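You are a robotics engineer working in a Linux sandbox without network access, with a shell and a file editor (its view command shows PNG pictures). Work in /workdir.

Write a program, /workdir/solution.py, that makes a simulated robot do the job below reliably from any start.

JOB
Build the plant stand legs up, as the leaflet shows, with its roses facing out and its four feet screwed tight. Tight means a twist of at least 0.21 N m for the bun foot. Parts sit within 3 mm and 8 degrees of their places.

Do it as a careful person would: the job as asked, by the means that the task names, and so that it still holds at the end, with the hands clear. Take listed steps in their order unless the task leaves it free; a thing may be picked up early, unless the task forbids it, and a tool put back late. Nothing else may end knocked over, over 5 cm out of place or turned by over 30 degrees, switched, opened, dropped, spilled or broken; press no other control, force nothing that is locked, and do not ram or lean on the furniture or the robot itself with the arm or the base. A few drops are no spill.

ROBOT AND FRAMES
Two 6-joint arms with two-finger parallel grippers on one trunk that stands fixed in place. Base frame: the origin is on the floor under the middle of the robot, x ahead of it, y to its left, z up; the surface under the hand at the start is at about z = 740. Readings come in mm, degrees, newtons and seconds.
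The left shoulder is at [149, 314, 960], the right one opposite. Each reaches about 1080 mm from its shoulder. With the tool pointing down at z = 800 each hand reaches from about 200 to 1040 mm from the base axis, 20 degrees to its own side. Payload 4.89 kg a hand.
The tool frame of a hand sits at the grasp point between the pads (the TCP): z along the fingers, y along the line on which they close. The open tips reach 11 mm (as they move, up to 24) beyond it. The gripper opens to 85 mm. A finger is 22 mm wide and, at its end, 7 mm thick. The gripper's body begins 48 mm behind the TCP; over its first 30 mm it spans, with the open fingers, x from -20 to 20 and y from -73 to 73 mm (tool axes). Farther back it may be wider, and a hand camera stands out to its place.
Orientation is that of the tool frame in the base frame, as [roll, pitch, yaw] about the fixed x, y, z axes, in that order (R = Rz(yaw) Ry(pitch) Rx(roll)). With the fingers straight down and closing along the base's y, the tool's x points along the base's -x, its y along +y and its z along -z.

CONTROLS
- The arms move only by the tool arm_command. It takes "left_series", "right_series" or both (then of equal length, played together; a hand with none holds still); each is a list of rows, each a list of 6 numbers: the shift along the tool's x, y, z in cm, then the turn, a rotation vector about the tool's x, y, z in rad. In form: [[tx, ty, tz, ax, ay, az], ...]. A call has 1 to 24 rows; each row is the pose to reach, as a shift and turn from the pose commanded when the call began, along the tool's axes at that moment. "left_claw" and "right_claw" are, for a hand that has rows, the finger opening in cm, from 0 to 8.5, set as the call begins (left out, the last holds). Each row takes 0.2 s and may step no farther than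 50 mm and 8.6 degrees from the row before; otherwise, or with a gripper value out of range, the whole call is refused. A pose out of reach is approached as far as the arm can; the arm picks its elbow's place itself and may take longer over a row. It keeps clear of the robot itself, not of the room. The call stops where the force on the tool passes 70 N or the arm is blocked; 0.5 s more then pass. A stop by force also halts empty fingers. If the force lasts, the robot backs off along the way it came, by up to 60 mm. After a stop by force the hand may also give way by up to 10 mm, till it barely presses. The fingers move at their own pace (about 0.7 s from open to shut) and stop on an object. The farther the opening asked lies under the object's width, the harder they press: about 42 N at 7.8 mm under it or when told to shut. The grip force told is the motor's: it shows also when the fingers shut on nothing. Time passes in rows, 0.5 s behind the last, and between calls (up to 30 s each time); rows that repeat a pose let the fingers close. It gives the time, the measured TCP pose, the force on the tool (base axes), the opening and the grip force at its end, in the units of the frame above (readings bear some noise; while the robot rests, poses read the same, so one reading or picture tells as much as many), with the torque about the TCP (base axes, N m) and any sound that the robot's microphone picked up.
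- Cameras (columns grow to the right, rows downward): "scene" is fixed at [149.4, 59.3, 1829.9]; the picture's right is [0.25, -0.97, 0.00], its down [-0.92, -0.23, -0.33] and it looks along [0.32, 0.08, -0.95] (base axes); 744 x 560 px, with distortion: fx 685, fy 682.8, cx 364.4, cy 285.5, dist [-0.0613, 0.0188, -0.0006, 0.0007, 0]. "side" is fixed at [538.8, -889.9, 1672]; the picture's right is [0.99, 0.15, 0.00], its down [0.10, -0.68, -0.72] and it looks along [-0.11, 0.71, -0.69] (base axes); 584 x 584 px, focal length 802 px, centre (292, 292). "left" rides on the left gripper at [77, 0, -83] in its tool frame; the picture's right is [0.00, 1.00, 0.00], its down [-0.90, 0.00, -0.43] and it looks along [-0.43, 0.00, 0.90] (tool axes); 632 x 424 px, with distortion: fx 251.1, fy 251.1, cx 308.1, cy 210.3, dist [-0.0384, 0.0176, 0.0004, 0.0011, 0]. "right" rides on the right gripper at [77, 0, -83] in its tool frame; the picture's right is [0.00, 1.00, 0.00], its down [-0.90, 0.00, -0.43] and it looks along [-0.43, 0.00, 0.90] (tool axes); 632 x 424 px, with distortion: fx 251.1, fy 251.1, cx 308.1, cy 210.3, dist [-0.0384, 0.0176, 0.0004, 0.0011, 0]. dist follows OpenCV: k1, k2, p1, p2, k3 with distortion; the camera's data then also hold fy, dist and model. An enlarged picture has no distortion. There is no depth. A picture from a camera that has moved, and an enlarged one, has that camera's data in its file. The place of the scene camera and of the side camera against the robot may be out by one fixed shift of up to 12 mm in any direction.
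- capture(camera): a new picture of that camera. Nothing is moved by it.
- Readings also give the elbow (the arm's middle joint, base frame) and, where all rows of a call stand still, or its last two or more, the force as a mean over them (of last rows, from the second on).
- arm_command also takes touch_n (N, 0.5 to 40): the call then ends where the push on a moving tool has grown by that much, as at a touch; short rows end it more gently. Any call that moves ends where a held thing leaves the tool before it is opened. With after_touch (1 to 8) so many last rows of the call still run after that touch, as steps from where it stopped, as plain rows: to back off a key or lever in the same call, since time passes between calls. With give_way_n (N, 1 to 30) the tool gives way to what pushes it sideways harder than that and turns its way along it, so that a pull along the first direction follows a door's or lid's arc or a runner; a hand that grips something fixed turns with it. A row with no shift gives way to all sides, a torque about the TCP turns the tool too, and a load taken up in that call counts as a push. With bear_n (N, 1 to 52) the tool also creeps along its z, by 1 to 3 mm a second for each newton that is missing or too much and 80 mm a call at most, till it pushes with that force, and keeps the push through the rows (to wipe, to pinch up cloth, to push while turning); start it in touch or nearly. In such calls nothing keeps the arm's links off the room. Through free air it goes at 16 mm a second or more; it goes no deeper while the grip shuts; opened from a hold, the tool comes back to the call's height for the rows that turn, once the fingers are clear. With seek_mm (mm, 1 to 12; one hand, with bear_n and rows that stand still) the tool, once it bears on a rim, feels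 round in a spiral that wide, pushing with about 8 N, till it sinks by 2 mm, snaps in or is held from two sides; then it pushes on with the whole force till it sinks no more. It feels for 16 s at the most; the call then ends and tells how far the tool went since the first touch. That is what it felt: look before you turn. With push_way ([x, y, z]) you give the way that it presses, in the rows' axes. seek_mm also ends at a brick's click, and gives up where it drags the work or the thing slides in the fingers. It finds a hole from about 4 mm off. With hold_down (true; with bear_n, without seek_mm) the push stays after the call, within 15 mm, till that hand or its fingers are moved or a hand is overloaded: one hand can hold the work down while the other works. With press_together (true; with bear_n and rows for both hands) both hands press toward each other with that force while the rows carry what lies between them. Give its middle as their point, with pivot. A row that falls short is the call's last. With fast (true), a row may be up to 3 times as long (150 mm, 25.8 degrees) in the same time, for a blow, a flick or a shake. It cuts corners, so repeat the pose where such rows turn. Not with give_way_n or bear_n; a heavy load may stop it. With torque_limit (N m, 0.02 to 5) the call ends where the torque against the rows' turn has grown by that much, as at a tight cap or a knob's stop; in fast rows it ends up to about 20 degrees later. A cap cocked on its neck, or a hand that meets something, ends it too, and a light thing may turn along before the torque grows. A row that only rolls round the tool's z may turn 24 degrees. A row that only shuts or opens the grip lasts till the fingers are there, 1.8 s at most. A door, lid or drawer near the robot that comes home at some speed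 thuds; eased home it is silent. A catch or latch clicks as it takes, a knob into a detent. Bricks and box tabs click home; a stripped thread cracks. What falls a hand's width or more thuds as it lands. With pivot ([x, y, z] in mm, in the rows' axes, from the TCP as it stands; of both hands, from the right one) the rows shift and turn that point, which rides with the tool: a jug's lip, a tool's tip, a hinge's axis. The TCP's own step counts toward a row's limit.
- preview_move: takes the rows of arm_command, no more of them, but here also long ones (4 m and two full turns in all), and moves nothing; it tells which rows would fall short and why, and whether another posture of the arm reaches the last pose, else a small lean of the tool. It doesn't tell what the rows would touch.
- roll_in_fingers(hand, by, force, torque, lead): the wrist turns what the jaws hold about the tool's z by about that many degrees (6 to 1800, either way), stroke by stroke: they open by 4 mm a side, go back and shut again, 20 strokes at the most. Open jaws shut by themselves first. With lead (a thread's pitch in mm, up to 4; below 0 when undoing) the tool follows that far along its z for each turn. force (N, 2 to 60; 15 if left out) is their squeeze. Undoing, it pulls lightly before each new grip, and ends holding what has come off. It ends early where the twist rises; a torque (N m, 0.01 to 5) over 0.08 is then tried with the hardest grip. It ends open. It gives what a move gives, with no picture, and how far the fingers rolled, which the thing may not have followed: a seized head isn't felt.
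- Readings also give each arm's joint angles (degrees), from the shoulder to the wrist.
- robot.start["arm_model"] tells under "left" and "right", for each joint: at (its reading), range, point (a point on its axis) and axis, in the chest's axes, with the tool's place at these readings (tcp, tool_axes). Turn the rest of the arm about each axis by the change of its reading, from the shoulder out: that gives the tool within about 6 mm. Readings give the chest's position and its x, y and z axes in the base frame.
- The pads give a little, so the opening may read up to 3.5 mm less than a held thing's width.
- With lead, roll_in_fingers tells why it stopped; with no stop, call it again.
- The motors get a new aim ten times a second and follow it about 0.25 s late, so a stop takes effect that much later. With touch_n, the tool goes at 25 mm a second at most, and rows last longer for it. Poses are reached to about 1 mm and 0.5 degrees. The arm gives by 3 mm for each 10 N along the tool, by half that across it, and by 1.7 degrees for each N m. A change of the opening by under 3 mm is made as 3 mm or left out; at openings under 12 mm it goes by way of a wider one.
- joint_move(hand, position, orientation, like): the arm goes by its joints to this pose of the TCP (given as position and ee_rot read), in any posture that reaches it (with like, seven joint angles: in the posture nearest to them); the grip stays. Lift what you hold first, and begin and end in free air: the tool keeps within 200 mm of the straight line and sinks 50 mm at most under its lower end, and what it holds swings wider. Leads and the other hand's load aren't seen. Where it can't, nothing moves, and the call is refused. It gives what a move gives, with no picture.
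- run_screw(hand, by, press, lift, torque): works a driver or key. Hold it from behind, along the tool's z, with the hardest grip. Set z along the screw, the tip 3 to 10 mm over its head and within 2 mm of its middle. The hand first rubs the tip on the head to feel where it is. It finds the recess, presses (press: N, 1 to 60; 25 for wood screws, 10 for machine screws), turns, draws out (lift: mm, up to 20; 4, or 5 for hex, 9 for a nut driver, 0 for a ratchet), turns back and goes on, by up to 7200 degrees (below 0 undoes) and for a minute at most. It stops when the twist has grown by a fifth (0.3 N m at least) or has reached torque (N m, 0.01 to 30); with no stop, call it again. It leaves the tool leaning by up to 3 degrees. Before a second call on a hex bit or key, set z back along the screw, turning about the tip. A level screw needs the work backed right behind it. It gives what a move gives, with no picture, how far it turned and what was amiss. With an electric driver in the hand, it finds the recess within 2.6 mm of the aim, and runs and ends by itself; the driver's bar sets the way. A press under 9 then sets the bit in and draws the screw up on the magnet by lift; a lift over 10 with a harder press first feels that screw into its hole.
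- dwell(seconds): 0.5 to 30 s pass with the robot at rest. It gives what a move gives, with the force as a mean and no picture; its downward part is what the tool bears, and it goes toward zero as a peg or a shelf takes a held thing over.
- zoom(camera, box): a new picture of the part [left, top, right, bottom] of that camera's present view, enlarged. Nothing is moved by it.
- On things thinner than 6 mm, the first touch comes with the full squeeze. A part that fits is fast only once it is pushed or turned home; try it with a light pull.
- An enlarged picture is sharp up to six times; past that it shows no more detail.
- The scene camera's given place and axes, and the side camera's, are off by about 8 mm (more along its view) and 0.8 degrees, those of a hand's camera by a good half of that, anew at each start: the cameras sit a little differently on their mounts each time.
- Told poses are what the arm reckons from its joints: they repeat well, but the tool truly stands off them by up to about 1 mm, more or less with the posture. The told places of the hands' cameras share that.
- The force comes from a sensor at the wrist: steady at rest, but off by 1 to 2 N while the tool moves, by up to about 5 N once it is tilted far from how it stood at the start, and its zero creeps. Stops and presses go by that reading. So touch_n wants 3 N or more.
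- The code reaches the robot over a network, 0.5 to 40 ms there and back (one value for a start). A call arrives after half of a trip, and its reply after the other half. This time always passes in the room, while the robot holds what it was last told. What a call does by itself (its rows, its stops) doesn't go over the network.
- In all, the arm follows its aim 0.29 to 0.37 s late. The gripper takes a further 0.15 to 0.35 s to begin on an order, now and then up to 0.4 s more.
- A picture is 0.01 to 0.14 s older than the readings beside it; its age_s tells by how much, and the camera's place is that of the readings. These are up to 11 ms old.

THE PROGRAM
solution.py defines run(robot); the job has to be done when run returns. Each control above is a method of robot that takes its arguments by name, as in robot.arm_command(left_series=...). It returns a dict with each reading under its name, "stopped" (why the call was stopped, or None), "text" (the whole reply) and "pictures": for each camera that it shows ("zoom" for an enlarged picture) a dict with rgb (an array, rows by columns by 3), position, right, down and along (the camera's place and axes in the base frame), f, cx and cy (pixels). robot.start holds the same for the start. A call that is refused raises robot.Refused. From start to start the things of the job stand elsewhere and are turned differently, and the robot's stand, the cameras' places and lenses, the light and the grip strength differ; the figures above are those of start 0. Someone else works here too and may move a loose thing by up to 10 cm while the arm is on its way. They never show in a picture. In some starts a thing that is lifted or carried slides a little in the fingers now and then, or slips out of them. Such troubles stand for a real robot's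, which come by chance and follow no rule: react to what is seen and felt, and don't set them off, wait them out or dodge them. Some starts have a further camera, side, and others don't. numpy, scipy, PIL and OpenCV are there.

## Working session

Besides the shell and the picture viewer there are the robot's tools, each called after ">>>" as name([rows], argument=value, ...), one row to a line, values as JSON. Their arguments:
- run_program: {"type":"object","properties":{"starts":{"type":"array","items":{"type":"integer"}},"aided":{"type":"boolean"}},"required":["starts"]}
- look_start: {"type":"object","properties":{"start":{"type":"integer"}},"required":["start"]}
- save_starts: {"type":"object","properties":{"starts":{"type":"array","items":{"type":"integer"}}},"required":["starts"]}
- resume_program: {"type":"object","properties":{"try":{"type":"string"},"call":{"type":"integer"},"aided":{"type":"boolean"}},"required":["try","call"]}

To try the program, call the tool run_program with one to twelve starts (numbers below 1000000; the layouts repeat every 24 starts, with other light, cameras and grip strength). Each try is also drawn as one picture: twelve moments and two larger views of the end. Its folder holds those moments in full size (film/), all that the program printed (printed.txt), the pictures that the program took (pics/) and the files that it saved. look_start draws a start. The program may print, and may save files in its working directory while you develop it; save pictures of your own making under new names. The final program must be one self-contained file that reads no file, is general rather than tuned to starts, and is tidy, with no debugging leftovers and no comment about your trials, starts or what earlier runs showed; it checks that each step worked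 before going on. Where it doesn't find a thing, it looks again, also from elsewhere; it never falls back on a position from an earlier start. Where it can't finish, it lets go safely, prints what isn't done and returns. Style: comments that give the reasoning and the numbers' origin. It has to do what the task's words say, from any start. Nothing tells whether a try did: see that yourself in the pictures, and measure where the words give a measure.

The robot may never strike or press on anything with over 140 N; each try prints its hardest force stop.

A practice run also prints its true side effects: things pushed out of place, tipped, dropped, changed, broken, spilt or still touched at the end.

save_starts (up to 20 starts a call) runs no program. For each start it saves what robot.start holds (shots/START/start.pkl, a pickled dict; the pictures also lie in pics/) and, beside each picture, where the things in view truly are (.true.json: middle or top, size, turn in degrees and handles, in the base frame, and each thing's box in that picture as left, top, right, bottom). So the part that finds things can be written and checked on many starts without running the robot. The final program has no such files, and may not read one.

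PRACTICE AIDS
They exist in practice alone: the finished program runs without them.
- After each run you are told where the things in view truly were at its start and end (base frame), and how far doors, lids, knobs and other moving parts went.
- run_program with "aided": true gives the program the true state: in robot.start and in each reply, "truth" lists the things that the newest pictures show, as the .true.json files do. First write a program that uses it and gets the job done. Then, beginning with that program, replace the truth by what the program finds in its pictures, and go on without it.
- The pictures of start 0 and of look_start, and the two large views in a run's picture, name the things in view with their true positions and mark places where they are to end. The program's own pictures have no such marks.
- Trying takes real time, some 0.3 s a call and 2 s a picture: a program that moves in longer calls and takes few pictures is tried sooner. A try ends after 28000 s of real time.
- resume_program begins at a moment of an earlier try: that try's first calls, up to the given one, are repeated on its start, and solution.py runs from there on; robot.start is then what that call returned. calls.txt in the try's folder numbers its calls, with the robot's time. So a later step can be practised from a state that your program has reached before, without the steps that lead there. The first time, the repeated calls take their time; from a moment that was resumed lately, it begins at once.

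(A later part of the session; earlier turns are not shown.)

```bash
cd /workdir; cat src/70_site.py src/75_plan.py
```

```text
# ---------------------------------------------------------------- what is known of the work place

class Load:
    """A part in a hand: its pose in the tool's frame, the hold it was taken with, and the pose it rested in."""

    def __init__(self, part, hold, seated):
        self.part, self.hold, self.origin = part, hold, part.pose
        self.seated = self.taken = seated

    def tool_for(self, pose):
        return pose @ inverse(self.seated)

    def slip(self):
        """How far the part has slid and tipped since it was gripped."""
        return apart(inverse(self.taken) @ PADS, inverse(self.seated) @ PADS)


class Site:
    """The bench and the things on it, as last seen."""

    def __init__(self, bench, loads):
        self.bench, self.loads, self.things = bench, loads, []
        self.clutter = [(UNKNOWN, bench, 10.0)]
        # Until the scene camera is calibrated, its shift and turn can put the walls this far off.
        self.doubt = 30.0
        # The cells of the bench that the pictures of the last survey showed.
        self.seen = None
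        # Things that were not there when a hand came for them.
        self.refuted = []
        # Where parts were when they fell.
        self.lost_at = []

    @property
    def stand(self):
        return self.of(TOP)[0]

    def of(self, kind):
        return [t for t in self.things if t.kind is kind]

    def loose(self, *kinds):
        return [t for t in self.things if t.kind in kinds and t.seat is None and t not in self.carried()]

    def carried(self):
        return [load.part for load in self.loads.values()]

    def built_in(self):
        return [t for t in self.things if t.seat is not None]

    def missing(self):
        return {kind: kind.count - len(self.of(kind)) for kind in (PEGS, RACKS) + PARTS}

    def wanted(self):
        return [kind for kind in PARTS if self.missing()[kind]]

    def astray(self):
        """Loose parts that lie on the stand, or lean on something."""
        return [t for t in self.loose(*PARTS) if t.askew or self.on_stand(t.middle)]

    def forget_lost(self):
        self.lost_at += [t.middle for t in self.things if t.lost]
        self.things = [t for t in self.things if not t.lost]

    def solids(self, *without):
        """Everything that the arms keep clear of, each with a margin for how well its place is known."""
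        solids = [(BENCH, self.bench, 1.0), (WALLS, self.bench, 1.0 + self.doubt), (BEYOND, self.bench, 5.0), (TRUNK, LEVEL, 10.0)]
        for thing in self.things:
            if thing not in without and thing not in self.carried():
                solids.append(thing.solid(1.5 if thing.kind is TOP or thing.seat is not None else 2.5))
        return solids + self.clutter

    def neighbours(self, part):
        return tuple(sorted((t for t in self.loose(*PARTS) if t is not part), key=lambda t: norm(t.middle - part.middle)))

    def on_stand(self, point):
        return np.abs(apply(inverse(self.stand.pose), point)[:2]).max() < 100

    def lift_needed(self, part, pose):
        """How far a part has to rise straight up: off a rod, off its peg or out of its rack."""
        rods = apply(self.stand.pose, [(x, y, z) for x, y, _ in RODS for z in np.arange(BOARD, ROD_TIP + 1, 4)])
        if part.shape.distance(apply(inverse(pose), rods)).min() < 1:
            return rods[:, 2].max() + 20 - apply(pose, part.shape.hull)[:, 2].min()
        return {LEGS: 24, APRONS: 12}.get(part.kind, 0)

    def screens(self, thing):
        return screens(self.things, thing.middle, thing)

    def move_stand(self, T):
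        self.stand.pose = T
        for part in self.built_in():
            part.pose = T @ part.place

    def stands_still(self, view, thing):
        """Whether a view shows a thing where it was last seen; None where it shows too little of it."""
        others = self.screens(thing)
        points = apply(thing.pose, thing.shape.hull)
        if view.pixel(thing.middle) > 1.5 or np.mean(view.clear(points) & in_sight(view.eye, points, others)) < 0.6:
            return None
        return fit([view], thing.shape, thing.pose, spreads([2, 2, 1], [0.3, 0.3, 2]), 3, others)[1] > 0.8 * thing.kind.least

    def take_in(self, view, tumbled):
        """Forget the things that have left their places, and find the missing ones; gives the view laid flat."""
        top = TopView(view, self.bench)
        if not self.of(SHEET):
            self.things.append(find_leaflet(top))
        for thing in self.loose(PEGS, RACKS, *PARTS):
            if self.stands_still(view, thing) is False:
                self.things.remove(thing)
        for thing in self.things:
            if thing not in self.carried():
                top.blank(thing)
        find_things(top, (PEGS, RACKS), self.things, self.missing())
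        find_things(top, PARTS, self.things, self.missing(), tumbled, self.refuted)
        return top

    def take_in_askew(self, tops, centre):
        """Find the missing parts that several views of one place show, however they lie."""
        for kind in self.wanted():
            thing = find_askew(tops, kind, centre, self.things)
            if thing:
                thing.askew = True
                self.things.append(thing)
                for top in tops:
                    top.blank(thing)

    def free_spots(self, part):
        """Frames on the bare bench with the room round them, the roomiest near the stand first."""
        cells = grid(np.arange(40, BENCH_DEPTH - 40, 15.0), np.arange(-KIT_WIDTH + 40, -40, 15.0)).reshape(-1, 3)
        index = np.int32((cells[:, :2] - TopView.ORIGIN) / TopView.CELL)
        cells = cells[self.seen[index[:, 0], index[:, 1]]]
        points = apply(self.bench, cells) + [0, 0, 4]
        room = np.minimum.reduce([cells[:, 0]] + [shape.distance(apply(inverse(T), points))
                                                  for shape, T, _ in self.solids(part) if shape is not BENCH])
        merit = np.minimum(room, part.shape.radius + 55) - 0.06 * norm(points - self.stand.pose[:3, 3])
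        spots = []
        for k in np.argsort(-merit):
            if room[k] > 32 and all(norm(points[k, :2] - T[:2, 3]) > 50 for T in spots):
                spots.append(self.bench @ shift(*cells[k]))
        return spots

    def has_room(self, part, T):
        """Whether a part at this pose is well on the bench and clear of everything else."""
        points = apply(T, part.kind.skin)
        return apply(inverse(self.bench), points)[:, 0].min() > 15 and all(
            shape.distance(apply(inverse(U), points)).min() > 14 for shape, U, _ in self.solids(part) if shape is not BENCH)


# ---------------------------------------------------------------- choosing how to grip

HOVER = 60.0        # the hand stops this far over a grip; it clears the pegs and every part's top
SIGHT = 45.0        # with a part this far over a rod, the hand's camera sees the tip past it
SPARE = 16.0        # the fingers open this much wider than the part
LEAST_GAP = -2.0    # as a last resort the hand may use up this much of the obstacles' margins
NO_ARM = np.array([[0, 0, -1e4, 0]])


def raised(T, height):
    return shift(z=height) @ T


class Hold:
    """A way to grip a part: the tool's pose in the part's frame, the width between the pads, a cost."""

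    def __init__(self, tool, width, cost, spare=SPARE):
        self.tool, self.width, self.cost, self.opening = tool, width, cost, width + spare
        # Fingers that shut farther than this are empty; a block taken by its corners may turn to two thirds of that width.
        self.least = 0.55 * width
        # This gives the full squeeze, yet fingers that lose their part don't close on a rod.
        self.shut = max(self.least - 4, 0)


def holds(width, frames, rows):
    """Each row gives x and z of the point between the fingertips, the hand's lean, and the cost."""
    return [Hold(frame @ hand_pose((x, 0, z), 0, lean) @ shift(z=-tip_reach(width)), width, cost)
            for x, z, lean, cost in rows for frame in frames]


def both_ways(*rows):
    return [(sign * x, z, sign * lean, cost) for x, z, lean, cost in rows for sign in (1, -1)]


# Parts are taken deep, so that one that slides is still held; blocks and aprons then slide home on their own.
# A block goes far down its rod, so the hand leans to let the rod pass between palm and camera, or behind the plug.
# An apron is taken off its middle, which puts the nearer rod's tip in the nook under the camera's stalk.
# A rail is taken beside its notch, the camera over one hole. The steep leans serve for far and fallen parts.
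HOLDS = {
    BLOCKS: holds(32, turns(90), [(-4, 9, -20, 0), (-4, 22, -20, 5), (-3, 14, 40, 5), (-5, 18, 55, 9), (5, 18, -60, 9), (0, 7, 0, 1),
                                  (-2, 9, 20, 2), (4, 14, -40, 3), (4, 24, -70, 9)] + both_ways((5, 27, 30, 12), (5, 26, 45, 13))),
    APRONS: holds(14, turns(180), [(22, 13, 0, 0), (22, 25, 0, 5), (0, 13, 0, 1), (-22, 13, 0, 2)] + both_ways(
        (-4, 20, 25, 3), (-8, 18, 45, 6), (42, 20, 0, 7), (38, 20, 25, 8), (35, 18, 45, 9), (35, 22, 62, 10))),
    LEGS: holds(27, [LEVEL], [(0, 57, 0, 0)] + both_ways((-6, 62, 20, 2), (-9, 62, 32, 3), (-12, 62, 45, 4), (-9, 66, 75, 9), *(
        (x, z + dz, lean, cost + abs(dz) / 7) for dz in (0, -20, 20) for x, z, lean, cost in
        ((-4, 58, 45, 5), (-6, 52, 60, 6), (-9, 45, 90, 3), (-6, 40, 120, 5), (-4, 34, 135, 6))))),
    RAILS: holds(20, [LEVEL, RAIL_FLIP], [(28, 2.5, 0, 0), (-28, 2.5, 0, 2)] + both_ways(
        (24, 6.6, 25, 4), (-24, 6.6, 25, 4), (24, 9.8, 45, 8), (-24, 9.8, 45, 8), (55, 2.5, 0, 6), (55, 6.6, 25, 10))),
    FEET: holds(32, [LEVEL], [(0, 3.5, 0, 0)] + both_ways(
        (-2.6, 6, 20, 2), (-3.5, 8.3, 32, 3), (-4.5, 10.3, 45, 4), (-5, 12, 57, 6), (-5, 13, 66, 8), (-9, 13, 90, 4), (-4.5, 16, 135, 6))),
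}
# Heights over its seat at which a part may be let go; an apron is still 12 mm in its slots at the last.
EARLY = dict.fromkeys((BLOCKS, APRONS), np.arange(0, 29, 3.5))


# Where no usual hold fits, the pads may meet a part anywhere between these two points.
SPINES = {BLOCKS: [(0, 0, 12), (0, 0, 29)], APRONS: [(-46, 0, 19.5), (46, 0, 19.5)], LEGS: [(0, 0, 15), (0, 0, 80)],
          RAILS: [(-100, 0, 6), (100, 0, 6)], FEET: [(0, 0, 12), (0, 0, 15)]}


class Grip:
    """One hand at a part that has a given pose.

    The hand comes and goes through the offsets in `out`; it lets go `early` above that pose.
    """

    def __init__(self, hand, hold, pose, out=(HOVER * UP,), early=0.0):
        self.hand, self.hold, self.pose, self.out, self.early = hand, hold, pose, list(out), early
        self.tool, self.cost = pose @ hold.tool, 0.0

    def way(self, stride=22.0):
        """Tool poses from the grip outward."""
        steps = [0 * UP]
        for offset in self.out:
            steps += list(np.linspace(steps[-1], offset, int(np.ceil(norm(offset - steps[-1]) / stride)) + 1)[1:])
        return [shift(*step) @ self.tool for step in steps]


def free_grip(hand, part, numbers, lift):
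    """A grip from five numbers between -1 and 1, with a first lift straight up; the fingers always close level."""
    along, side, lean, deep, across = numbers
    a, b = apply(part.pose, SPINES[part.kind])
    # Something long that lies flat has to be taken across; a block may be taken by its corners.
    side = heading(b - a) + 180 * (side < 0) if norm((b - a)[:2]) > 40 else 200 * side
    tool = hand_pose((a + b + along * (b - a)) / 2, side, 72 * lean)
    width = 2 * round(np.ptp(apply(part.pose, part.shape.hull) @ tool[:3, 1]) / 2)
    # The fingertips reach 4 to 14 mm past that point, and it stays 5 mm inside the pads' edges.
    tool = tool @ shift(6 * across, 0, 9 + 5 * deep - tip_reach(width))
    cost = abs(across) + 1.5 * (1 - deep) + abs(lean) + 0.02 * norm((b - a)[:2]) * abs(along)
    return Grip(hand, Hold(inverse(part.pose) @ tool, width, cost, 10), part.pose, [lift * UP] * (lift > 0))


class Planner:
    """Chooses hands and grips for the site as it is now; each check is made once."""

    def __init__(self, rig, site):
        self.rig, self.site = rig, site
        self.known = {}

    def _room(self, hand, without):
        return Room(self.rig.arms[hand], self.site.solids(*without), NO_ARM)

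    @staticmethod
    def _gaps(room, grip, enough):
        """The open hand's gap to each obstacle on the way to a grip, and the joint angles there; None if out of reach."""
        Q = []
        for T in grip.way():
            Q.append(room.arm.solve(raised(T, grip.early)))
            if Q[-1] is None:
                return None, None
        Q, skin = np.array(Q), hand_skin(grip.hold.opening)
        gaps = room.gaps(Q[:1], skin, enough)[0]
        if gaps.min() > -5 and len(Q) > 1:
            gaps = np.minimum(gaps, room.gaps(Q[1:], skin, enough).min(0))
        return gaps, Q

    def _best(self, hand, hold, poses, without, rise, early=0.0):
        """The cheapest of these poses for a hand to grip at, coming straight down from that height, or None."""
        room = self._room(hand, without)
        grips = []
        # With the camera toward the shoulder the wrist is in the middle of its range; try those first.
        for pose in sorted(poses, key=lambda T: (T @ hold.tool)[:3, 0] @ unit(T[:3, 3] - room.arm.shoulder)):
            grip = Grip(hand, hold, pose, [(rise - early) * UP], early)
            tilt = np.degrees(np.arccos(np.clip(-grip.tool[2, 2], -1, 1)))
            gaps, Q = self._gaps(room, grip, 8.0) if tilt < 77 and abs(grip.tool[2, 1]) < 0.3 else (None, None)
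            if gaps is not None and gaps.min() > 0.5:
                gaps = np.minimum(gaps, room.gaps(Q[:1], hand_skin(hold.width), 8.0)[0])
            if gaps is not None and gaps.min() > 0.5:
                # The arm needs play for corrections; fingertips close over the bench are no fault.
                strain = 0.5 * np.sum(8 - gaps[1:]) + 0.3 * max(15 - room.arm.play(Q), 0) + 0.005 * abs(Q[0, 5])
                grip.cost = strain + 0.03 * tilt + 0.1 * early
                grips.append(grip)
                if strain < 1.5 * len(grips):
                    break
        return min(grips, key=lambda g: g.cost, default=None)

    def squeeze_in(self, part, *without):
        """Search all ways of pinching a part for the one with most room; gives that room and the grip."""
        def room_at(grip):
            gaps, Q = self._gaps(room, grip, 12.0)
            if gaps is None:
                # Lead the search toward poses with the wrist nearer to the shoulder.
                return -100 - 0.1 * norm(apply(grip.tool, [0, 0, -room.arm.tool]) - shoulder), 0.0
            # The part itself and the bench only have to be missed, also as the tips swing forward in shutting.
            return min(gaps[2:].min(), 12 + 12 * min(gaps[:2].min() - 2, 0)), room.arm.play(Q)

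        def fault(numbers):
            grip = free_grip(hand, part, numbers, lift)
            gap, play = room_at(grip)
            return grip.hold.cost - gap - 0.2 * min(play, 12)

        best, lift = (-np.inf, None), self.site.lift_needed(part, part.pose)
        for hand in sorted(HANDS, key=lambda h: norm(self.rig.arms[h].shoulder - part.middle)):
            room = Room(self.rig.arms[hand], [part.solid(0.0)] + self.site.solids(part, *without), NO_ARM)
            shoulder = room.arm.shoulder
            if best[0] > 6 or norm(shoulder - part.middle) > room.arm.reach:
                break
            numbers = differential_evolution(fault, [(-1, 1)] * 5, strategy="randtobest1bin", popsize=30, maxiter=40, tol=0,
                                             recombination=0.9, polish=False, seed=int(self.rig.reading["time"])).x
            grip = free_grip(hand, part, numbers, lift)
            # The way out is the freest, for hand and part, of straight up, eight slanting ones and straight back.
            ways = [apply(turn("z", a), [r, 0, max(HOVER, lift + 20)]) for r, a in [(0, 0)] + [(45, a) for a in range(0, 360, 45)]]
            ways = [Grip(hand, grip.hold, part.pose, grip.out + [end]) for end in ways + [lift * UP - 120 * grip.tool[:3, 2]]]
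            around, load = self._room(hand, (part, *without)), apply(inverse(grip.hold.tool), part.kind.skin)
            grip = max(ways, key=lambda g: room_at(g)[0] + min(around.gap_along(g.way(12)[1 + 2 * len(grip.out):], load), 2)
                       + 0.3 * around.gap_along(g.way()[-1:], hand_skin(g.hold.opening), 20.0))
            best = max(best, (room_at(grip)[0], grip), key=lambda b: b[0])
        return best

    def _once(self, key, work):
            self.known[key] = work()

    def on_bench(self, hand, hold, part, pose, *without):
        """A grip on a part that rests at this pose, or None."""
        def work():
            rise = max(HOVER, self.site.lift_needed(part, pose))
            grip = self._best(hand, hold, [pose @ S for S in SAME[part.kind]], (part, *without), rise)
            if grip:
                grip.cost += 5 * part.mishaps.count((hand, hold))
            return grip
        return self._once((hand, hold, part, pose.tobytes(), without), work)

    def on_stand(self, hand, hold, kind, seat):
        """A grip with which a part goes to this seat, or None."""
        def work():
            pose = self.site.stand.pose @ seat
            poses, rise = [pose @ S for S in SAME[kind] if S[2, 2] > 0], ROD_TIP + SIGHT - seat_height(kind, seat)
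            if kind is FEET and hold.tool[2, 2] > -0.999:
                # A foot is screwed on by the wrist, so the hand has to be on its axis.
                return None
            grips = (self._best(hand, hold, poses, (), rise, early) for early in EARLY.get(kind, [0])[::2])
            return min(itertools.islice(filter(None, grips), 2), key=lambda g: g.cost, default=None)
        return self._once((hand, hold, seat.tobytes()), work)

    def finishes(self, hand, hold, kind, seats):
        grips = [(self.on_stand(hand, hold, kind, seat), seat) for seat in seats]
        return min((g for g in grips if g[0]), key=lambda g: g[0].cost, default=None)

    def direct(self, parts, seats, busy):
        """The cheapest way from the bench straight to a seat: (part, pick, put, seat), or None."""
        best, least = None, np.inf
        for hold, hand in itertools.product(sorted(HOLDS[parts[0].kind], key=lambda h: h.cost), HANDS):
            cost = hold.cost + 3 * (hand != busy)
            for part in parts:
                pick = cost < least and self.on_bench(hand, hold, part, part.pose)
                put = pick and cost + pick.cost < least and self.finishes(hand, hold, part.kind, seats)
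                if put and cost + pick.cost + put[0].cost < least:
                    best, least = (part, pick, *put), cost + pick.cost + put[0].cost
        return best

    def picks(self, part, *without):
        grips = [self.on_bench(hand, hold, part, part.pose, *without) for hold in HOLDS[part.kind] for hand in HANDS]
        return sorted(filter(None, grips), key=lambda g: g.cost + g.hold.cost)

    def resting_places(self, part, tilts):
        """Poses in which a part can be set down on the bare bench, the better places first."""
        for spot, tilt in itertools.product(self.site.free_spots(part)[:14], tilts):
            round_here = part.kind in (LEGS, FEET) and abs(tilt[2, 2]) > 0.9
            for yaw in [LEVEL] if round_here else turns(30):
                if self.site.has_room(part, spot @ yaw @ tilt):
                    yield spot @ yaw @ tilt

    def set_down(self, part, picks, tilts, useful):
        """A way to a place on the bench at which `useful` gives a cost: (part, pick, put, None), or None."""
        best, least, found = None, np.inf, 0
        for pose in self.resting_places(part, tilts):
            for pick in picks[:6]:
                put = self.on_bench(pick.hand, pick.hold, part, pose)
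                if put:
                    cost = pick.hold.cost + pick.cost + put.cost + useful(pose)
                    found += cost < np.inf
                    if cost < least:
                        best, least = (part, pick, put, None), cost
                    break
            if found >= 8:
                break
        return best

    def regrip(self, part, seats):
        """A move after which the part can go straight to a seat; else one that leaves it nearer to upright."""
        kind, picks = part.kind, self.picks(part)
        if not picks:
            return None
        ends = [(hold.cost + put[0].cost, hand, hold) for hold in HOLDS[kind] for hand in HANDS
                for put in [self.finishes(hand, hold, kind, seats)] if put]
        ends.sort(key=lambda end: end[0])

        def finishing(pose):
            return next((cost + grip.cost for cost, hand, hold in ends
                         for grip in [self.on_bench(hand, hold, part, pose)] if grip), np.inf)

        upright, as_it_is = kind.resting(seats[0]), kind.resting(part.pose)
        lying = [tilts[0] for tilts, _ in kind.rests if abs(tilts[0][2, 2]) < 0.5 and part.pose[2, 2] < -0.5]
        for tilts in ([upright], [as_it_is], lying):
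            plan = self.set_down(part, picks, tilts, finishing)
            if plan:
                return plan
        return self.set_down(part, picks, lying, lambda pose: 0.0)

    def fetch(self, part, keep_from=(), depth=2):
        """A move that brings a part out into the open, or that first takes away a neighbour in the way of that."""
        picks, neighbours = self.picks(part), self.site.neighbours(part)
        if not picks:
            gap, pick = self.squeeze_in(part)
            wider, freer = self.squeeze_in(part, *neighbours) if gap < 6 and depth else (gap, pick)
            for other in neighbours if wider > max(gap + 2, LEAST_GAP) else ():
                in_the_way = self._gaps(Room(self.rig.arms[freer.hand], [other.solid(2.5)], NO_ARM), freer, 12.0)[0][0] < min(wider, 6)
                plan = in_the_way and self.fetch(other, (part, *keep_from), depth - 1)
                if plan:
                    return plan
            picks = [pick] if gap > LEAST_GAP else []

        def openness(pose):
            # In the open the plainest hold works, and the part is well away from where it was in the way.
            if any(norm(pose[:3, 3] - other.middle) < 180 for other in (part, *keep_from)):
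                return np.inf
            return min((grip.cost for hand in HANDS for grip in [self.on_bench(hand, HOLDS[part.kind][0], part, pose)] if grip), default=20.0)

        tilts = part.kind.nearest_rest(part.pose), part.kind.resting(part.pose)
        return picks and next(filter(None, (self.set_down(part, picks, [tilt], openness) for tilt in tilts)), None)

    def fetch_early(self):
        """A move for a part that no usual hold would reach any more past the finished stand, or None."""
        later = copy.copy(self.site)
        later.clutter = self.site.clutter + [(kind.shape, later.stand.pose @ seat, 1.5) for kind, seats, _ in STEPS for seat in seats]
        planner = Planner(self.rig, later)
        cut_off = (part for part in later.loose(*PARTS) if not any(
            planner.on_bench(hand, hold, part, part.pose, *later.neighbours(part)) for hold in HOLDS[part.kind] for hand in HANDS))
        return next(filter(None, map(self.fetch, cut_off)), None)

    def next_move(self, parts, seats, busy):
        def plans():
            yield from map(self.fetch, self.site.astray())
            yield not self.site.built_in() and self.fetch_early()
            yield self.direct(parts, seats, busy)
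            yield from (self.regrip(part, seats) for part in parts)
            yield from map(self.fetch, parts)
        return next(filter(None, plans()), None)


# ---------------------------------------------------------------- the leaflet's steps
# Seats are poses in the top's frame.

def seat_height(kind, seat):
    return apply(seat, kind.shape.hull)[:, 2].min()


def at_corners(z):
    return [turn("z", a) @ shift(-ROD_PITCH, -ROD_PITCH, z) for a in (0, 90, 180, 270)]


RAIL_SEAT = BOARD + BLOCK_HEIGHT + LEG_HEIGHT
# Each step gives the kind of part, the seats that it may take, and how many go on.
STEPS = [
    (BLOCKS, at_corners(BOARD), 4),
    (APRONS, [turn("z", a) @ shift(0, -ROD_PITCH, BOARD) for a in (0, 90, 180, 270)], 4),
    (LEGS, at_corners(BOARD + BLOCK_HEIGHT), 4),
    (RAILS, [turn("z", a) @ shift(z=RAIL_SEAT) for a in (45, 135)], 1),
    (RAILS, [turn("z", a) @ shift(z=RAIL_SEAT) @ RAIL_FLIP for a in (45, 135)], 1),
    (FEET, at_corners(RAIL_SEAT + RAIL_HEIGHT), 4),
]
```

```bash
cd /workdir; cat src/80_crew.py src/85_work.py
```

```text
# ---------------------------------------------------------------- getting about and looking

def other_hand(hand):
    return HANDS[hand == "left"]


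class Crew:
    """Moves the two arms round the site and keeps the picture of it up to date."""

    def __init__(self, robot):
        self.rig = Rig(robot)
        self.site = Site(find_bench(self.rig.lenses["scene"]), self.rig.loads)
        eye, arms = self.rig.lenses["scene"].eye, self.rig.arms
        self.rests = {hand: rest_poses(arms[hand], arms[other_hand(hand)], self.site.bench, eye) for hand in HANDS}
        self.parked = {hand: False for hand in HANDS}

    def _room(self, hand, other_arm):
        return Room(self.rig.arms[hand], self.site.solids(), other_arm)

    def _skin(self, hand, opening):
        skin = hand_skin(round(max(opening or 0, self.rig.opening(hand)) / 4) * 4)
        if hand in self.site.loads:
            # Leave room for the part to slide down in the fingers on the way.
            load = self.site.loads[hand]
            points = apply(load.seated, load.part.kind.skin)
            skin = np.vstack([skin, points, points - 15 * self.rig.pose(hand)[2, :3]])
        return skin

    def look(self, camera, T=None, bounds=None, border=8.0):
        """A new picture: the whole view, or enlarged round a box at pose T."""
        return self.rig.look(camera, None if T is None else apply(T, corners(bounds + [[-border], [border]])))

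    def park(self, hand, keep_off=NO_ARM):
        """Take an arm to its best resting pose, of those that leave most room to these balls."""
        room, skin = self._room(hand, self.rig.balls(other_hand(hand))), self._skin(hand, None)
        free = [(T, q) for T, q in self.rests[hand] if room.gaps(q[None], skin).min() >= 8]
        free.sort(key=lambda rest: -min(ball_gap(room.arm.place(rest[1])[1][:, 6::2], keep_off)[0] // 25, 4))
        for thorough, (T, q) in itertools.chain(((False, rest) for rest in free[:16]), ((True, rest) for rest in free[:2])):
            way = room.route(self.rig.joints(hand), q, skin, thorough)
            if way:
                if apart(T, self.rig.pose(hand))[0] > 5:
                    self.rig.follow(hand, way, T)
                self.parked[hand] = True
                return
        raise Trouble(f"the {hand} arm finds no way to a resting pose")

    def travel(self, hand, goal, opening=None, below=0.0):
        """Take a hand to a pose; the other arm makes way, also for a descent by `below` from there."""
        def gap_to(balls):
            return ball_gap(rig.balls(other)[None], balls.reshape(-1, 4))[0]

        rig, other, arm, skin = self.rig, other_hand(hand), self.rig.arms[hand], self._skin(hand, opening)
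        if not self.parked[other]:
            self.park(other)
        q, lowest = arm.solve(goal), arm.solve(raised(goal, -below))
        way = q is not None and self._room(hand, NO_ARM).route(rig.joints(hand), q, skin)
        if way:
            marks = way + [q if lowest is None else lowest]
            swept = arm.place(np.vstack([np.linspace(a, b, 7) for a, b in zip(marks, marks[1:])]))[1][:, 6:]
            if gap_to(swept) < 50:
                self.park(other, swept[:, ::2].reshape(-1, 4))
            if gap_to(swept) < 30:
                way = gap_to(swept[-7:]) > 20 and self._room(hand, rig.balls(other)).route(rig.joints(hand), q, skin)
        if not way:
            raise Trouble(f"the {hand} arm finds no way")
        self.parked[hand] = False
        rig.follow(hand, way, goal, opening)

    def viewpoints(self, hand, point, distances, leans):
        """Tool poses, free and in reach, from which the hand's camera looks at a point."""
        room, skin = self._room(hand, NO_ARM), hand_skin(85)
        poses = []
        for distance, lean, side in itertools.product(distances, leans, range(0, 360, 30)):
            T = hand_pose((0, 0, 0), side, lean)
            T = shift(*point - apply(T @ self.rig.seats[hand], [0, 0, distance])) @ T
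            q = room.arm.solve(T)
            if q is not None and abs(q[5]) < 130 and room.gaps(q[None], skin).min() > 15:
                poses.append(T)
        return poses

    def views_round(self, hand, poses, count, T, bounds):
        """Pictures of a box at pose T, from some of these tool poses that differ as much as possible."""
        chosen = sorted(poses, key=lambda U: apart(U, self.rig.pose(hand))[1])[:1]
        while len(chosen) < min(count, len(poses)):
            chosen.append(max(poses, key=lambda U: min(apart(U, V)[1] + apart(U, V)[0] / 20 for V in chosen)))
        for tool in sorted(chosen, key=lambda U: self.rig.arms[hand].solve(U)[5]):
            self.travel(hand, tool, 85)
            yield self.look(hand, T, bounds, 35)

    def _views_of_stand(self, hand):
        middle = self.site.stand.pose[:3, 3] + [0, 0, 60]
        poses = self.viewpoints(hand, middle, (330,), (-15, 0, 20))
        if len(poses) < 6:
            poses += self.viewpoints(hand, middle, (330, 420, 520), (10, 30))
        return self.views_round(hand, poses, 4, self.site.stand.pose, STAND.bounds)

    def calibrate(self):
        """Find the top, and with it how the three cameras truly sit."""
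        rig, site = self.rig, self.site
        for hand in HANDS[::-1]:
            self.park(hand)
        whole = rig.look("scene")
        site.bench = find_bench(whole)
        site.clutter = [(UNKNOWN, site.bench, 10.0)]
        site.things = [find_top(whole, site.bench)]
        if site.stand.support < TOP.least:
            raise Trouble("the stand's top is not to be seen")
        views = [self.look("scene", site.stand.pose, STAND.bounds, 20)]
        views += [view for hand in HANDS for view in self._views_of_stand(hand)]
        height = TABLE_HEIGHT
        # The second round starts from the first one's mounts, and so takes in views that were fitted amiss.
        for reaches, least in (((32, 10, 4), 0.7), ((6,), 0.55)):
            seen = {}
            for view in views:
                T, view.slack = site.stand.pose, np.eye(4)
                for reach in reaches:
                    T, support = fit([view], STAND, T, spreads([15, 15, 8 if view is views[0] else 4], [0.5, 0.5, 1.5]), reach)
                if support > least:
                    seen[view] = T
            by_hand = [T for view, T in seen.items() if view.camera in HANDS]
            if len(by_hand) < 2:
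                raise Trouble("the hands' cameras don't find the stand's top")
            # Start from one common pose of the top; what a view disagrees by goes over into its camera's mount.
            things = [[STAND, shift(*np.mean(by_hand, 0)[:2, 3], height) @ turn("z", heading(by_hand[0][:3, 0]))]]
            for view, T in seen.items():
                view.slack = inverse(view.pose) @ things[0][1] @ inverse(T) @ view.pose
            doubts = {view.camera: spreads([4 if view.camera in HANDS else 12] * 3, [0.6] * 3) for view in seen}
            height = adjust_mounts(list(seen), things, rig.mounts, doubts, height)
            site.stand.pose = things[0][1]
        bench = raised(find_bench(whole), height - TABLE_HEIGHT)
        site.bench = fit([whole], BENCH, bench, lying_freedom(3, 0.3), 4, frame=bench @ shift(300, -400))[0]
        site.doubt = 0.0

    def find_stand_again(self, view):
        """Follow the stand if it has been moved."""
        site = self.site
        before = site.stand.pose
        for start in (lambda: before, lambda: find_top(view, site.bench).pose):
            T = start()
            yaw = heading(before[:3, 0])
            site.move_stand(shift(*T[:2, 3], before[2, 3]) @ turn("z", yaw + wrap(heading(T[:3, 0]) - yaw, 90)))
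            T, support = fit([view], STAND, site.stand.pose, lying_freedom(5, 3), 8, site.screens(site.stand))
            if support > TOP.least:
                site.move_stand(T)
                return
        site.move_stand(before)

    def survey(self, tumbled):
        """Look over the bench from above, and with the hands' cameras where something is still missing."""
        site = self.site
        for hand in HANDS:
            self.park(hand)
        view = self.rig.mosaic(np.vstack([kit_area(site.bench), kit_area(site.bench, z=100)]))
        self.find_stand_again(view)
        top = site.take_in(view, tumbled)
        site.seen, site.clutter = top.seen, find_clutter(top)
        if site.wanted():
            # A missing part may stand anywhere, so keep over the height of a leg, and higher over the stand.
            site.clutter += [(Shape(hidden=[box(0, BENCH_DEPTH, -KIT_WIDTH, 0, 0, LEG_HEIGHT + 10)]), site.bench, 5.0),
                             (Shape(hidden=[box(-110, 110, -110, 110, 0, ROD_TIP + 35)]), site.stand.pose, 5.0)]
            try:
                self.search(top)
            finally:
                for part in site.loose(*PARTS):
                    top.blank(part)
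                site.clutter = find_clutter(top)

    def inspect(self, point, count):
        """Views of a place on the bench from several sides, laid flat, till no part is missing any more."""
        site = self.site
        options = {hand: self.viewpoints(hand, point + 30 * UP, (330, 420), (0, 18) if count > 1 else (-15, 0)) for hand in HANDS}
        hand = max(HANDS, key=lambda h: len(options[h]) - 4 * self.parked[h])
        tops = []
        for view in self.views_round(hand, options[hand], count, shift(*point), box(-130, 130, -130, 130, 0, 60)):
            tops.append(site.take_in(view, True))
            site.seen |= tops[-1].seen
            if not site.wanted():
                break
        return tops

    def search(self, overhead):
        """Look for missing parts with the hands' cameras: round unexplained paint, round the stand, then all over."""
        site = self.site
        cells = grid(np.array([120.0, 300.0, 480.0]), np.arange(-880.0, 0, 190)).reshape(-1, 3)
        unseen = cv2.blur(np.float32(~site.seen), (130, 130))[tuple(np.int32((cells[:, :2] - TopView.ORIGIN) / TopView.CELL).T)]
        unvisited = list(apply(site.bench, cells[np.argsort(-np.round(unseen, 1), kind="stable")]))
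        start = site.lost_at[-1] if site.lost_at else site.stand.middle
        suspects = sorted(overhead.suspects(site.wanted()) + [site.stand.pose[:3, 3]], key=lambda p: norm(p - start))
        checked = []
        while site.wanted() and (suspects or unvisited):
            if not suspects:
                suspects = [p for top in self.inspect(unvisited.pop(0), 1) for p in top.suspects(site.wanted())]
                continue
            point = suspects.pop(0)
            if len(checked) < 8 and all(norm(point - p) > 60 for p in checked):
                checked.append(point)
                tops = self.inspect(point, 4)
                if len(tops) > 1:
                    site.take_in_askew([overhead] + tops, point)


# ---------------------------------------------------------------- picking up and putting down

class Handler(Crew):
    """Grips parts, keeps track of how they sit in the fingers, and lets them go."""

    def go(self, hand, poses, **options):
        stopped = self.rig.play(hand, poses, **options)
        if stopped:
            raise Trouble(f"the {hand} hand stopped: {stopped}")

    def move(self, hand, goal, stride=25.0, **options):
        self.go(hand, straight(self.rig.aim[hand], goal, stride), **options)

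    def line_up(self, hand, goal):
        """Come down to a pose more exactly than one move does; gives the aim's offset, or None after a touch."""
        offset = np.eye(4)
        for attempt in range(4):
            if attempt:
                # The joints stick by up to a millimetre, so a small correction needs a fresh run-up.
                self.move(hand, raised(goal, 7) @ offset)
            if self.rig.glide(hand, goal @ offset, 5.0, touch_n=6):
                return None
            miss = inverse(self.rig.pose(hand)) @ goal
            sideways = norm((goal[:3, 3] - self.rig.pose(hand)[:3, 3])[:2])
            if sideways + apart(LEVEL, miss)[1] < 0.4:
                break
            offset = offset @ blend(LEVEL, miss, 0.8)
        return offset

    def pick(self, part, grip):
        """Look at a part from close by, grip it and lift it; gives False if the grip has to be planned anew."""
        rig, site, hand, hold = self.rig, self.site, grip.hand, grip.hold
        self.travel(hand, grip.way()[-1], hold.opening, grip.out[-1][2])
        view = self.look(hand, part.pose, part.shape.bounds, 22)
        seen = examine(view, part.kind, part.pose, spreads([3, 3, 0.3], [0.2, 0.2, 3]), 6, site.screens(part))
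        if seen.support < part.kind.least:
            site.things.remove(part)
            site.refuted.append(part)
            raise Trouble(f"the {part.kind.name} is no longer where it was")
        change, offset, part.pose = seen.pose @ inverse(part.pose), seen.middle - part.middle, seen.pose
        if norm(offset) > 5 or apart(LEVEL, change)[1] > 8:
            return False
        # In a tight spot the hand keeps the direction that was found to be free.
        grip = Grip(hand, hold, (change if hold in HOLDS[part.kind] else shift(*offset)) @ grip.pose, grip.out)
        self.move(hand, grip.way()[-1])
        self.go(hand, grip.way(5.0)[-2::-1], touch_n=7)
        # The fingers draw the part into their middle and square with their pads.
        miss = inverse(rig.pose(hand)) @ grip.tool
        opening = rig.grip(hand, hold.shut)
        if not hold.least < opening < hold.width + 4:
            rig.grip(hand, hold.opening)
            raise Trouble(f"the fingers shut to {opening:.0f} mm on the {part.kind.name}")
        site.loads[hand] = Load(part, hold, shift(miss[0, 3], 0, miss[2, 3]) @ inverse(hold.tool))
        part.times_gripped += 1
        self.go(hand, grip.way(8.0)[1:])
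        self.sight_held(hand)
        return True

    def _look_at_held(self, hand, bounds=None, border=0.0):
        view = self.look(hand, None if bounds is None else self.rig.pose(hand) @ self.site.loads[hand].seated, bounds, border)
        view.cover_fingers(self.rig.opening(hand), 0.3)
        return view

    def sight_held(self, hand, closely=False):
        """Measure how the part sits in the fingers; gives whether it was found there."""
        load, tool = self.site.loads[hand], self.rig.pose(hand)
        part, shape, before = load.part, load.part.shape, tool @ load.seated
        if load.hold not in HOLDS[part.kind]:
            return False
        views, others = [self._look_at_held(hand, shape.bounds, 14)], self.site.screens(part)
        proof, T = find_held(views[0], shape, before, others, range(-4, 29, 4), range(-14, 15, 7))
        if proof < 0.7:
            # Held off its middle, a part may have swung till it hangs straight down.
            lever = apply(inverse(PADS) @ load.seated, shape.middle)
            tips = np.sign(np.cross(lever, -tool[2, :3])[1]) * np.arange(21, 92, 7)
            far_proof, U = find_held(self._look_at_held(hand), shape, T, others, (0, 6, 12), tips)
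            proof, T = (far_proof, U) if apart(T, U)[1] > 10 else (proof, T)
        if proof < 0.45:
            return False
        if closely:
            T = refit_held(views, shape, T, others, 1.0, 1.0, 2.5)[1]
            load.seated = inverse(tool) @ T
            # A long part fills the picture, so its two ends get enlarged ones of their own.
            for end in (0, 1) if part.kind in LONG else ():
                bounds = shape.bounds.copy()
                bounds[1 - end, 0] = 0.8 * bounds[end, 0]
                if views[0].clear(apply(T, corners(bounds))).any():
                    views.append(self._look_at_held(hand, bounds, 3))
            T = refit_held(views[1:] or views, shape, T, others, 1.0, 1.0, 1.5)[1]
        part.pose, load.seated = T, inverse(tool) @ T
        return True

    def let_go(self, hand):
        self.rig.grip(hand, self.site.loads.pop(hand).hold.opening)

    def way_down(self, grip):
        """Tool poses that take the held part from its first touch of the bench to lying as planned."""
        load, room = self.site.loads[grip.hand], self._room(grip.hand, NO_ARM)
        hull, pivot = load.part.shape.hull, (inverse(load.seated) @ PADS)[:3, 3]
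        # The hand leans to undo a tip in the fingers, as far as there is room for that.
        for share in (1.0, 0.7, 0.4, 0.0):
            tool = blend(grip.tool, load.tool_for(grip.pose), share)
            tool = shift(*apply(grip.pose, pivot) - (tool @ PADS)[:3, 3]) @ tool
            if room.gap_along([tool, raised(tool, HOVER + 10)], hand_skin(load.hold.opening)) > -1:
                break
        # The bench undoes the rest: the part rolls down about its lowest corner, turning between the pads.
        hanging = tool @ load.seated
        heel = hull[np.argmin(apply(hanging, hull)[:, 2] + 0.3 * apply(grip.pose, hull)[:, 2])]
        poses = [blend(hanging, grip.pose, share) for share in np.linspace(0, 1, int(apart(hanging, grip.pose)[1] / 2) + 1)]
        return [shift(*(T - grip.pose)[:3, :3] @ (pivot - heel)) @ tool for T in poses]

    def set_down(self, grip):
        """Put the held part on the bench."""
        rig, hand, part = self.rig, grip.hand, self.site.loads[grip.hand].part
        self.travel(hand, raised(self.way_down(grip)[0], HOVER), below=HOVER)
        self.sight_held(hand)
        way = self.way_down(grip)
        self.move(hand, raised(way[0], max(rig.aim[hand][2, 3] - way[0][2, 3], 15)))
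        rig.glide(hand, raised(way[0], 6), 5.0, touch_n=7)
        if len(way) > 3:
            rig.glide(hand, raised(way[0], -3), 1.0, touch_n=4)
            miss = rig.pose(hand)[:3, 3] - way[0][:3, 3] - UP
            rig.play(hand, [shift(*share * miss) @ T for share, T in zip(np.linspace(1, 0, len(way)), way)], touch_n=15)
        rig.glide(hand, raised(way[-1], -3), 1.0, touch_n=4)
        self.let_go(hand)
        part.pose, part.askew = grip.pose, False
        self.move(hand, raised(rig.aim[hand], HOVER), 18.0)
        if self.site.stands_still(self.look(hand, part.pose, part.shape.bounds, 22), part) is False:
            self.site.things.remove(part)
            self.survey(True)

    def put_back(self, hand):
        """Find the held part a place on the bench, resting as it did before."""
        load = self.site.loads[hand]
        part = load.part
        plan = Planner(self.rig, self.site).set_down(
            part, [Grip(hand, load.hold, part.pose)], [part.kind.nearest_rest(load.origin), part.kind.resting(load.origin)], lambda pose: 0.0)
        if not plan:
            raise Trouble(f"there is no room to put the {part.kind.name} down")
        self.set_down(plan[2])
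```

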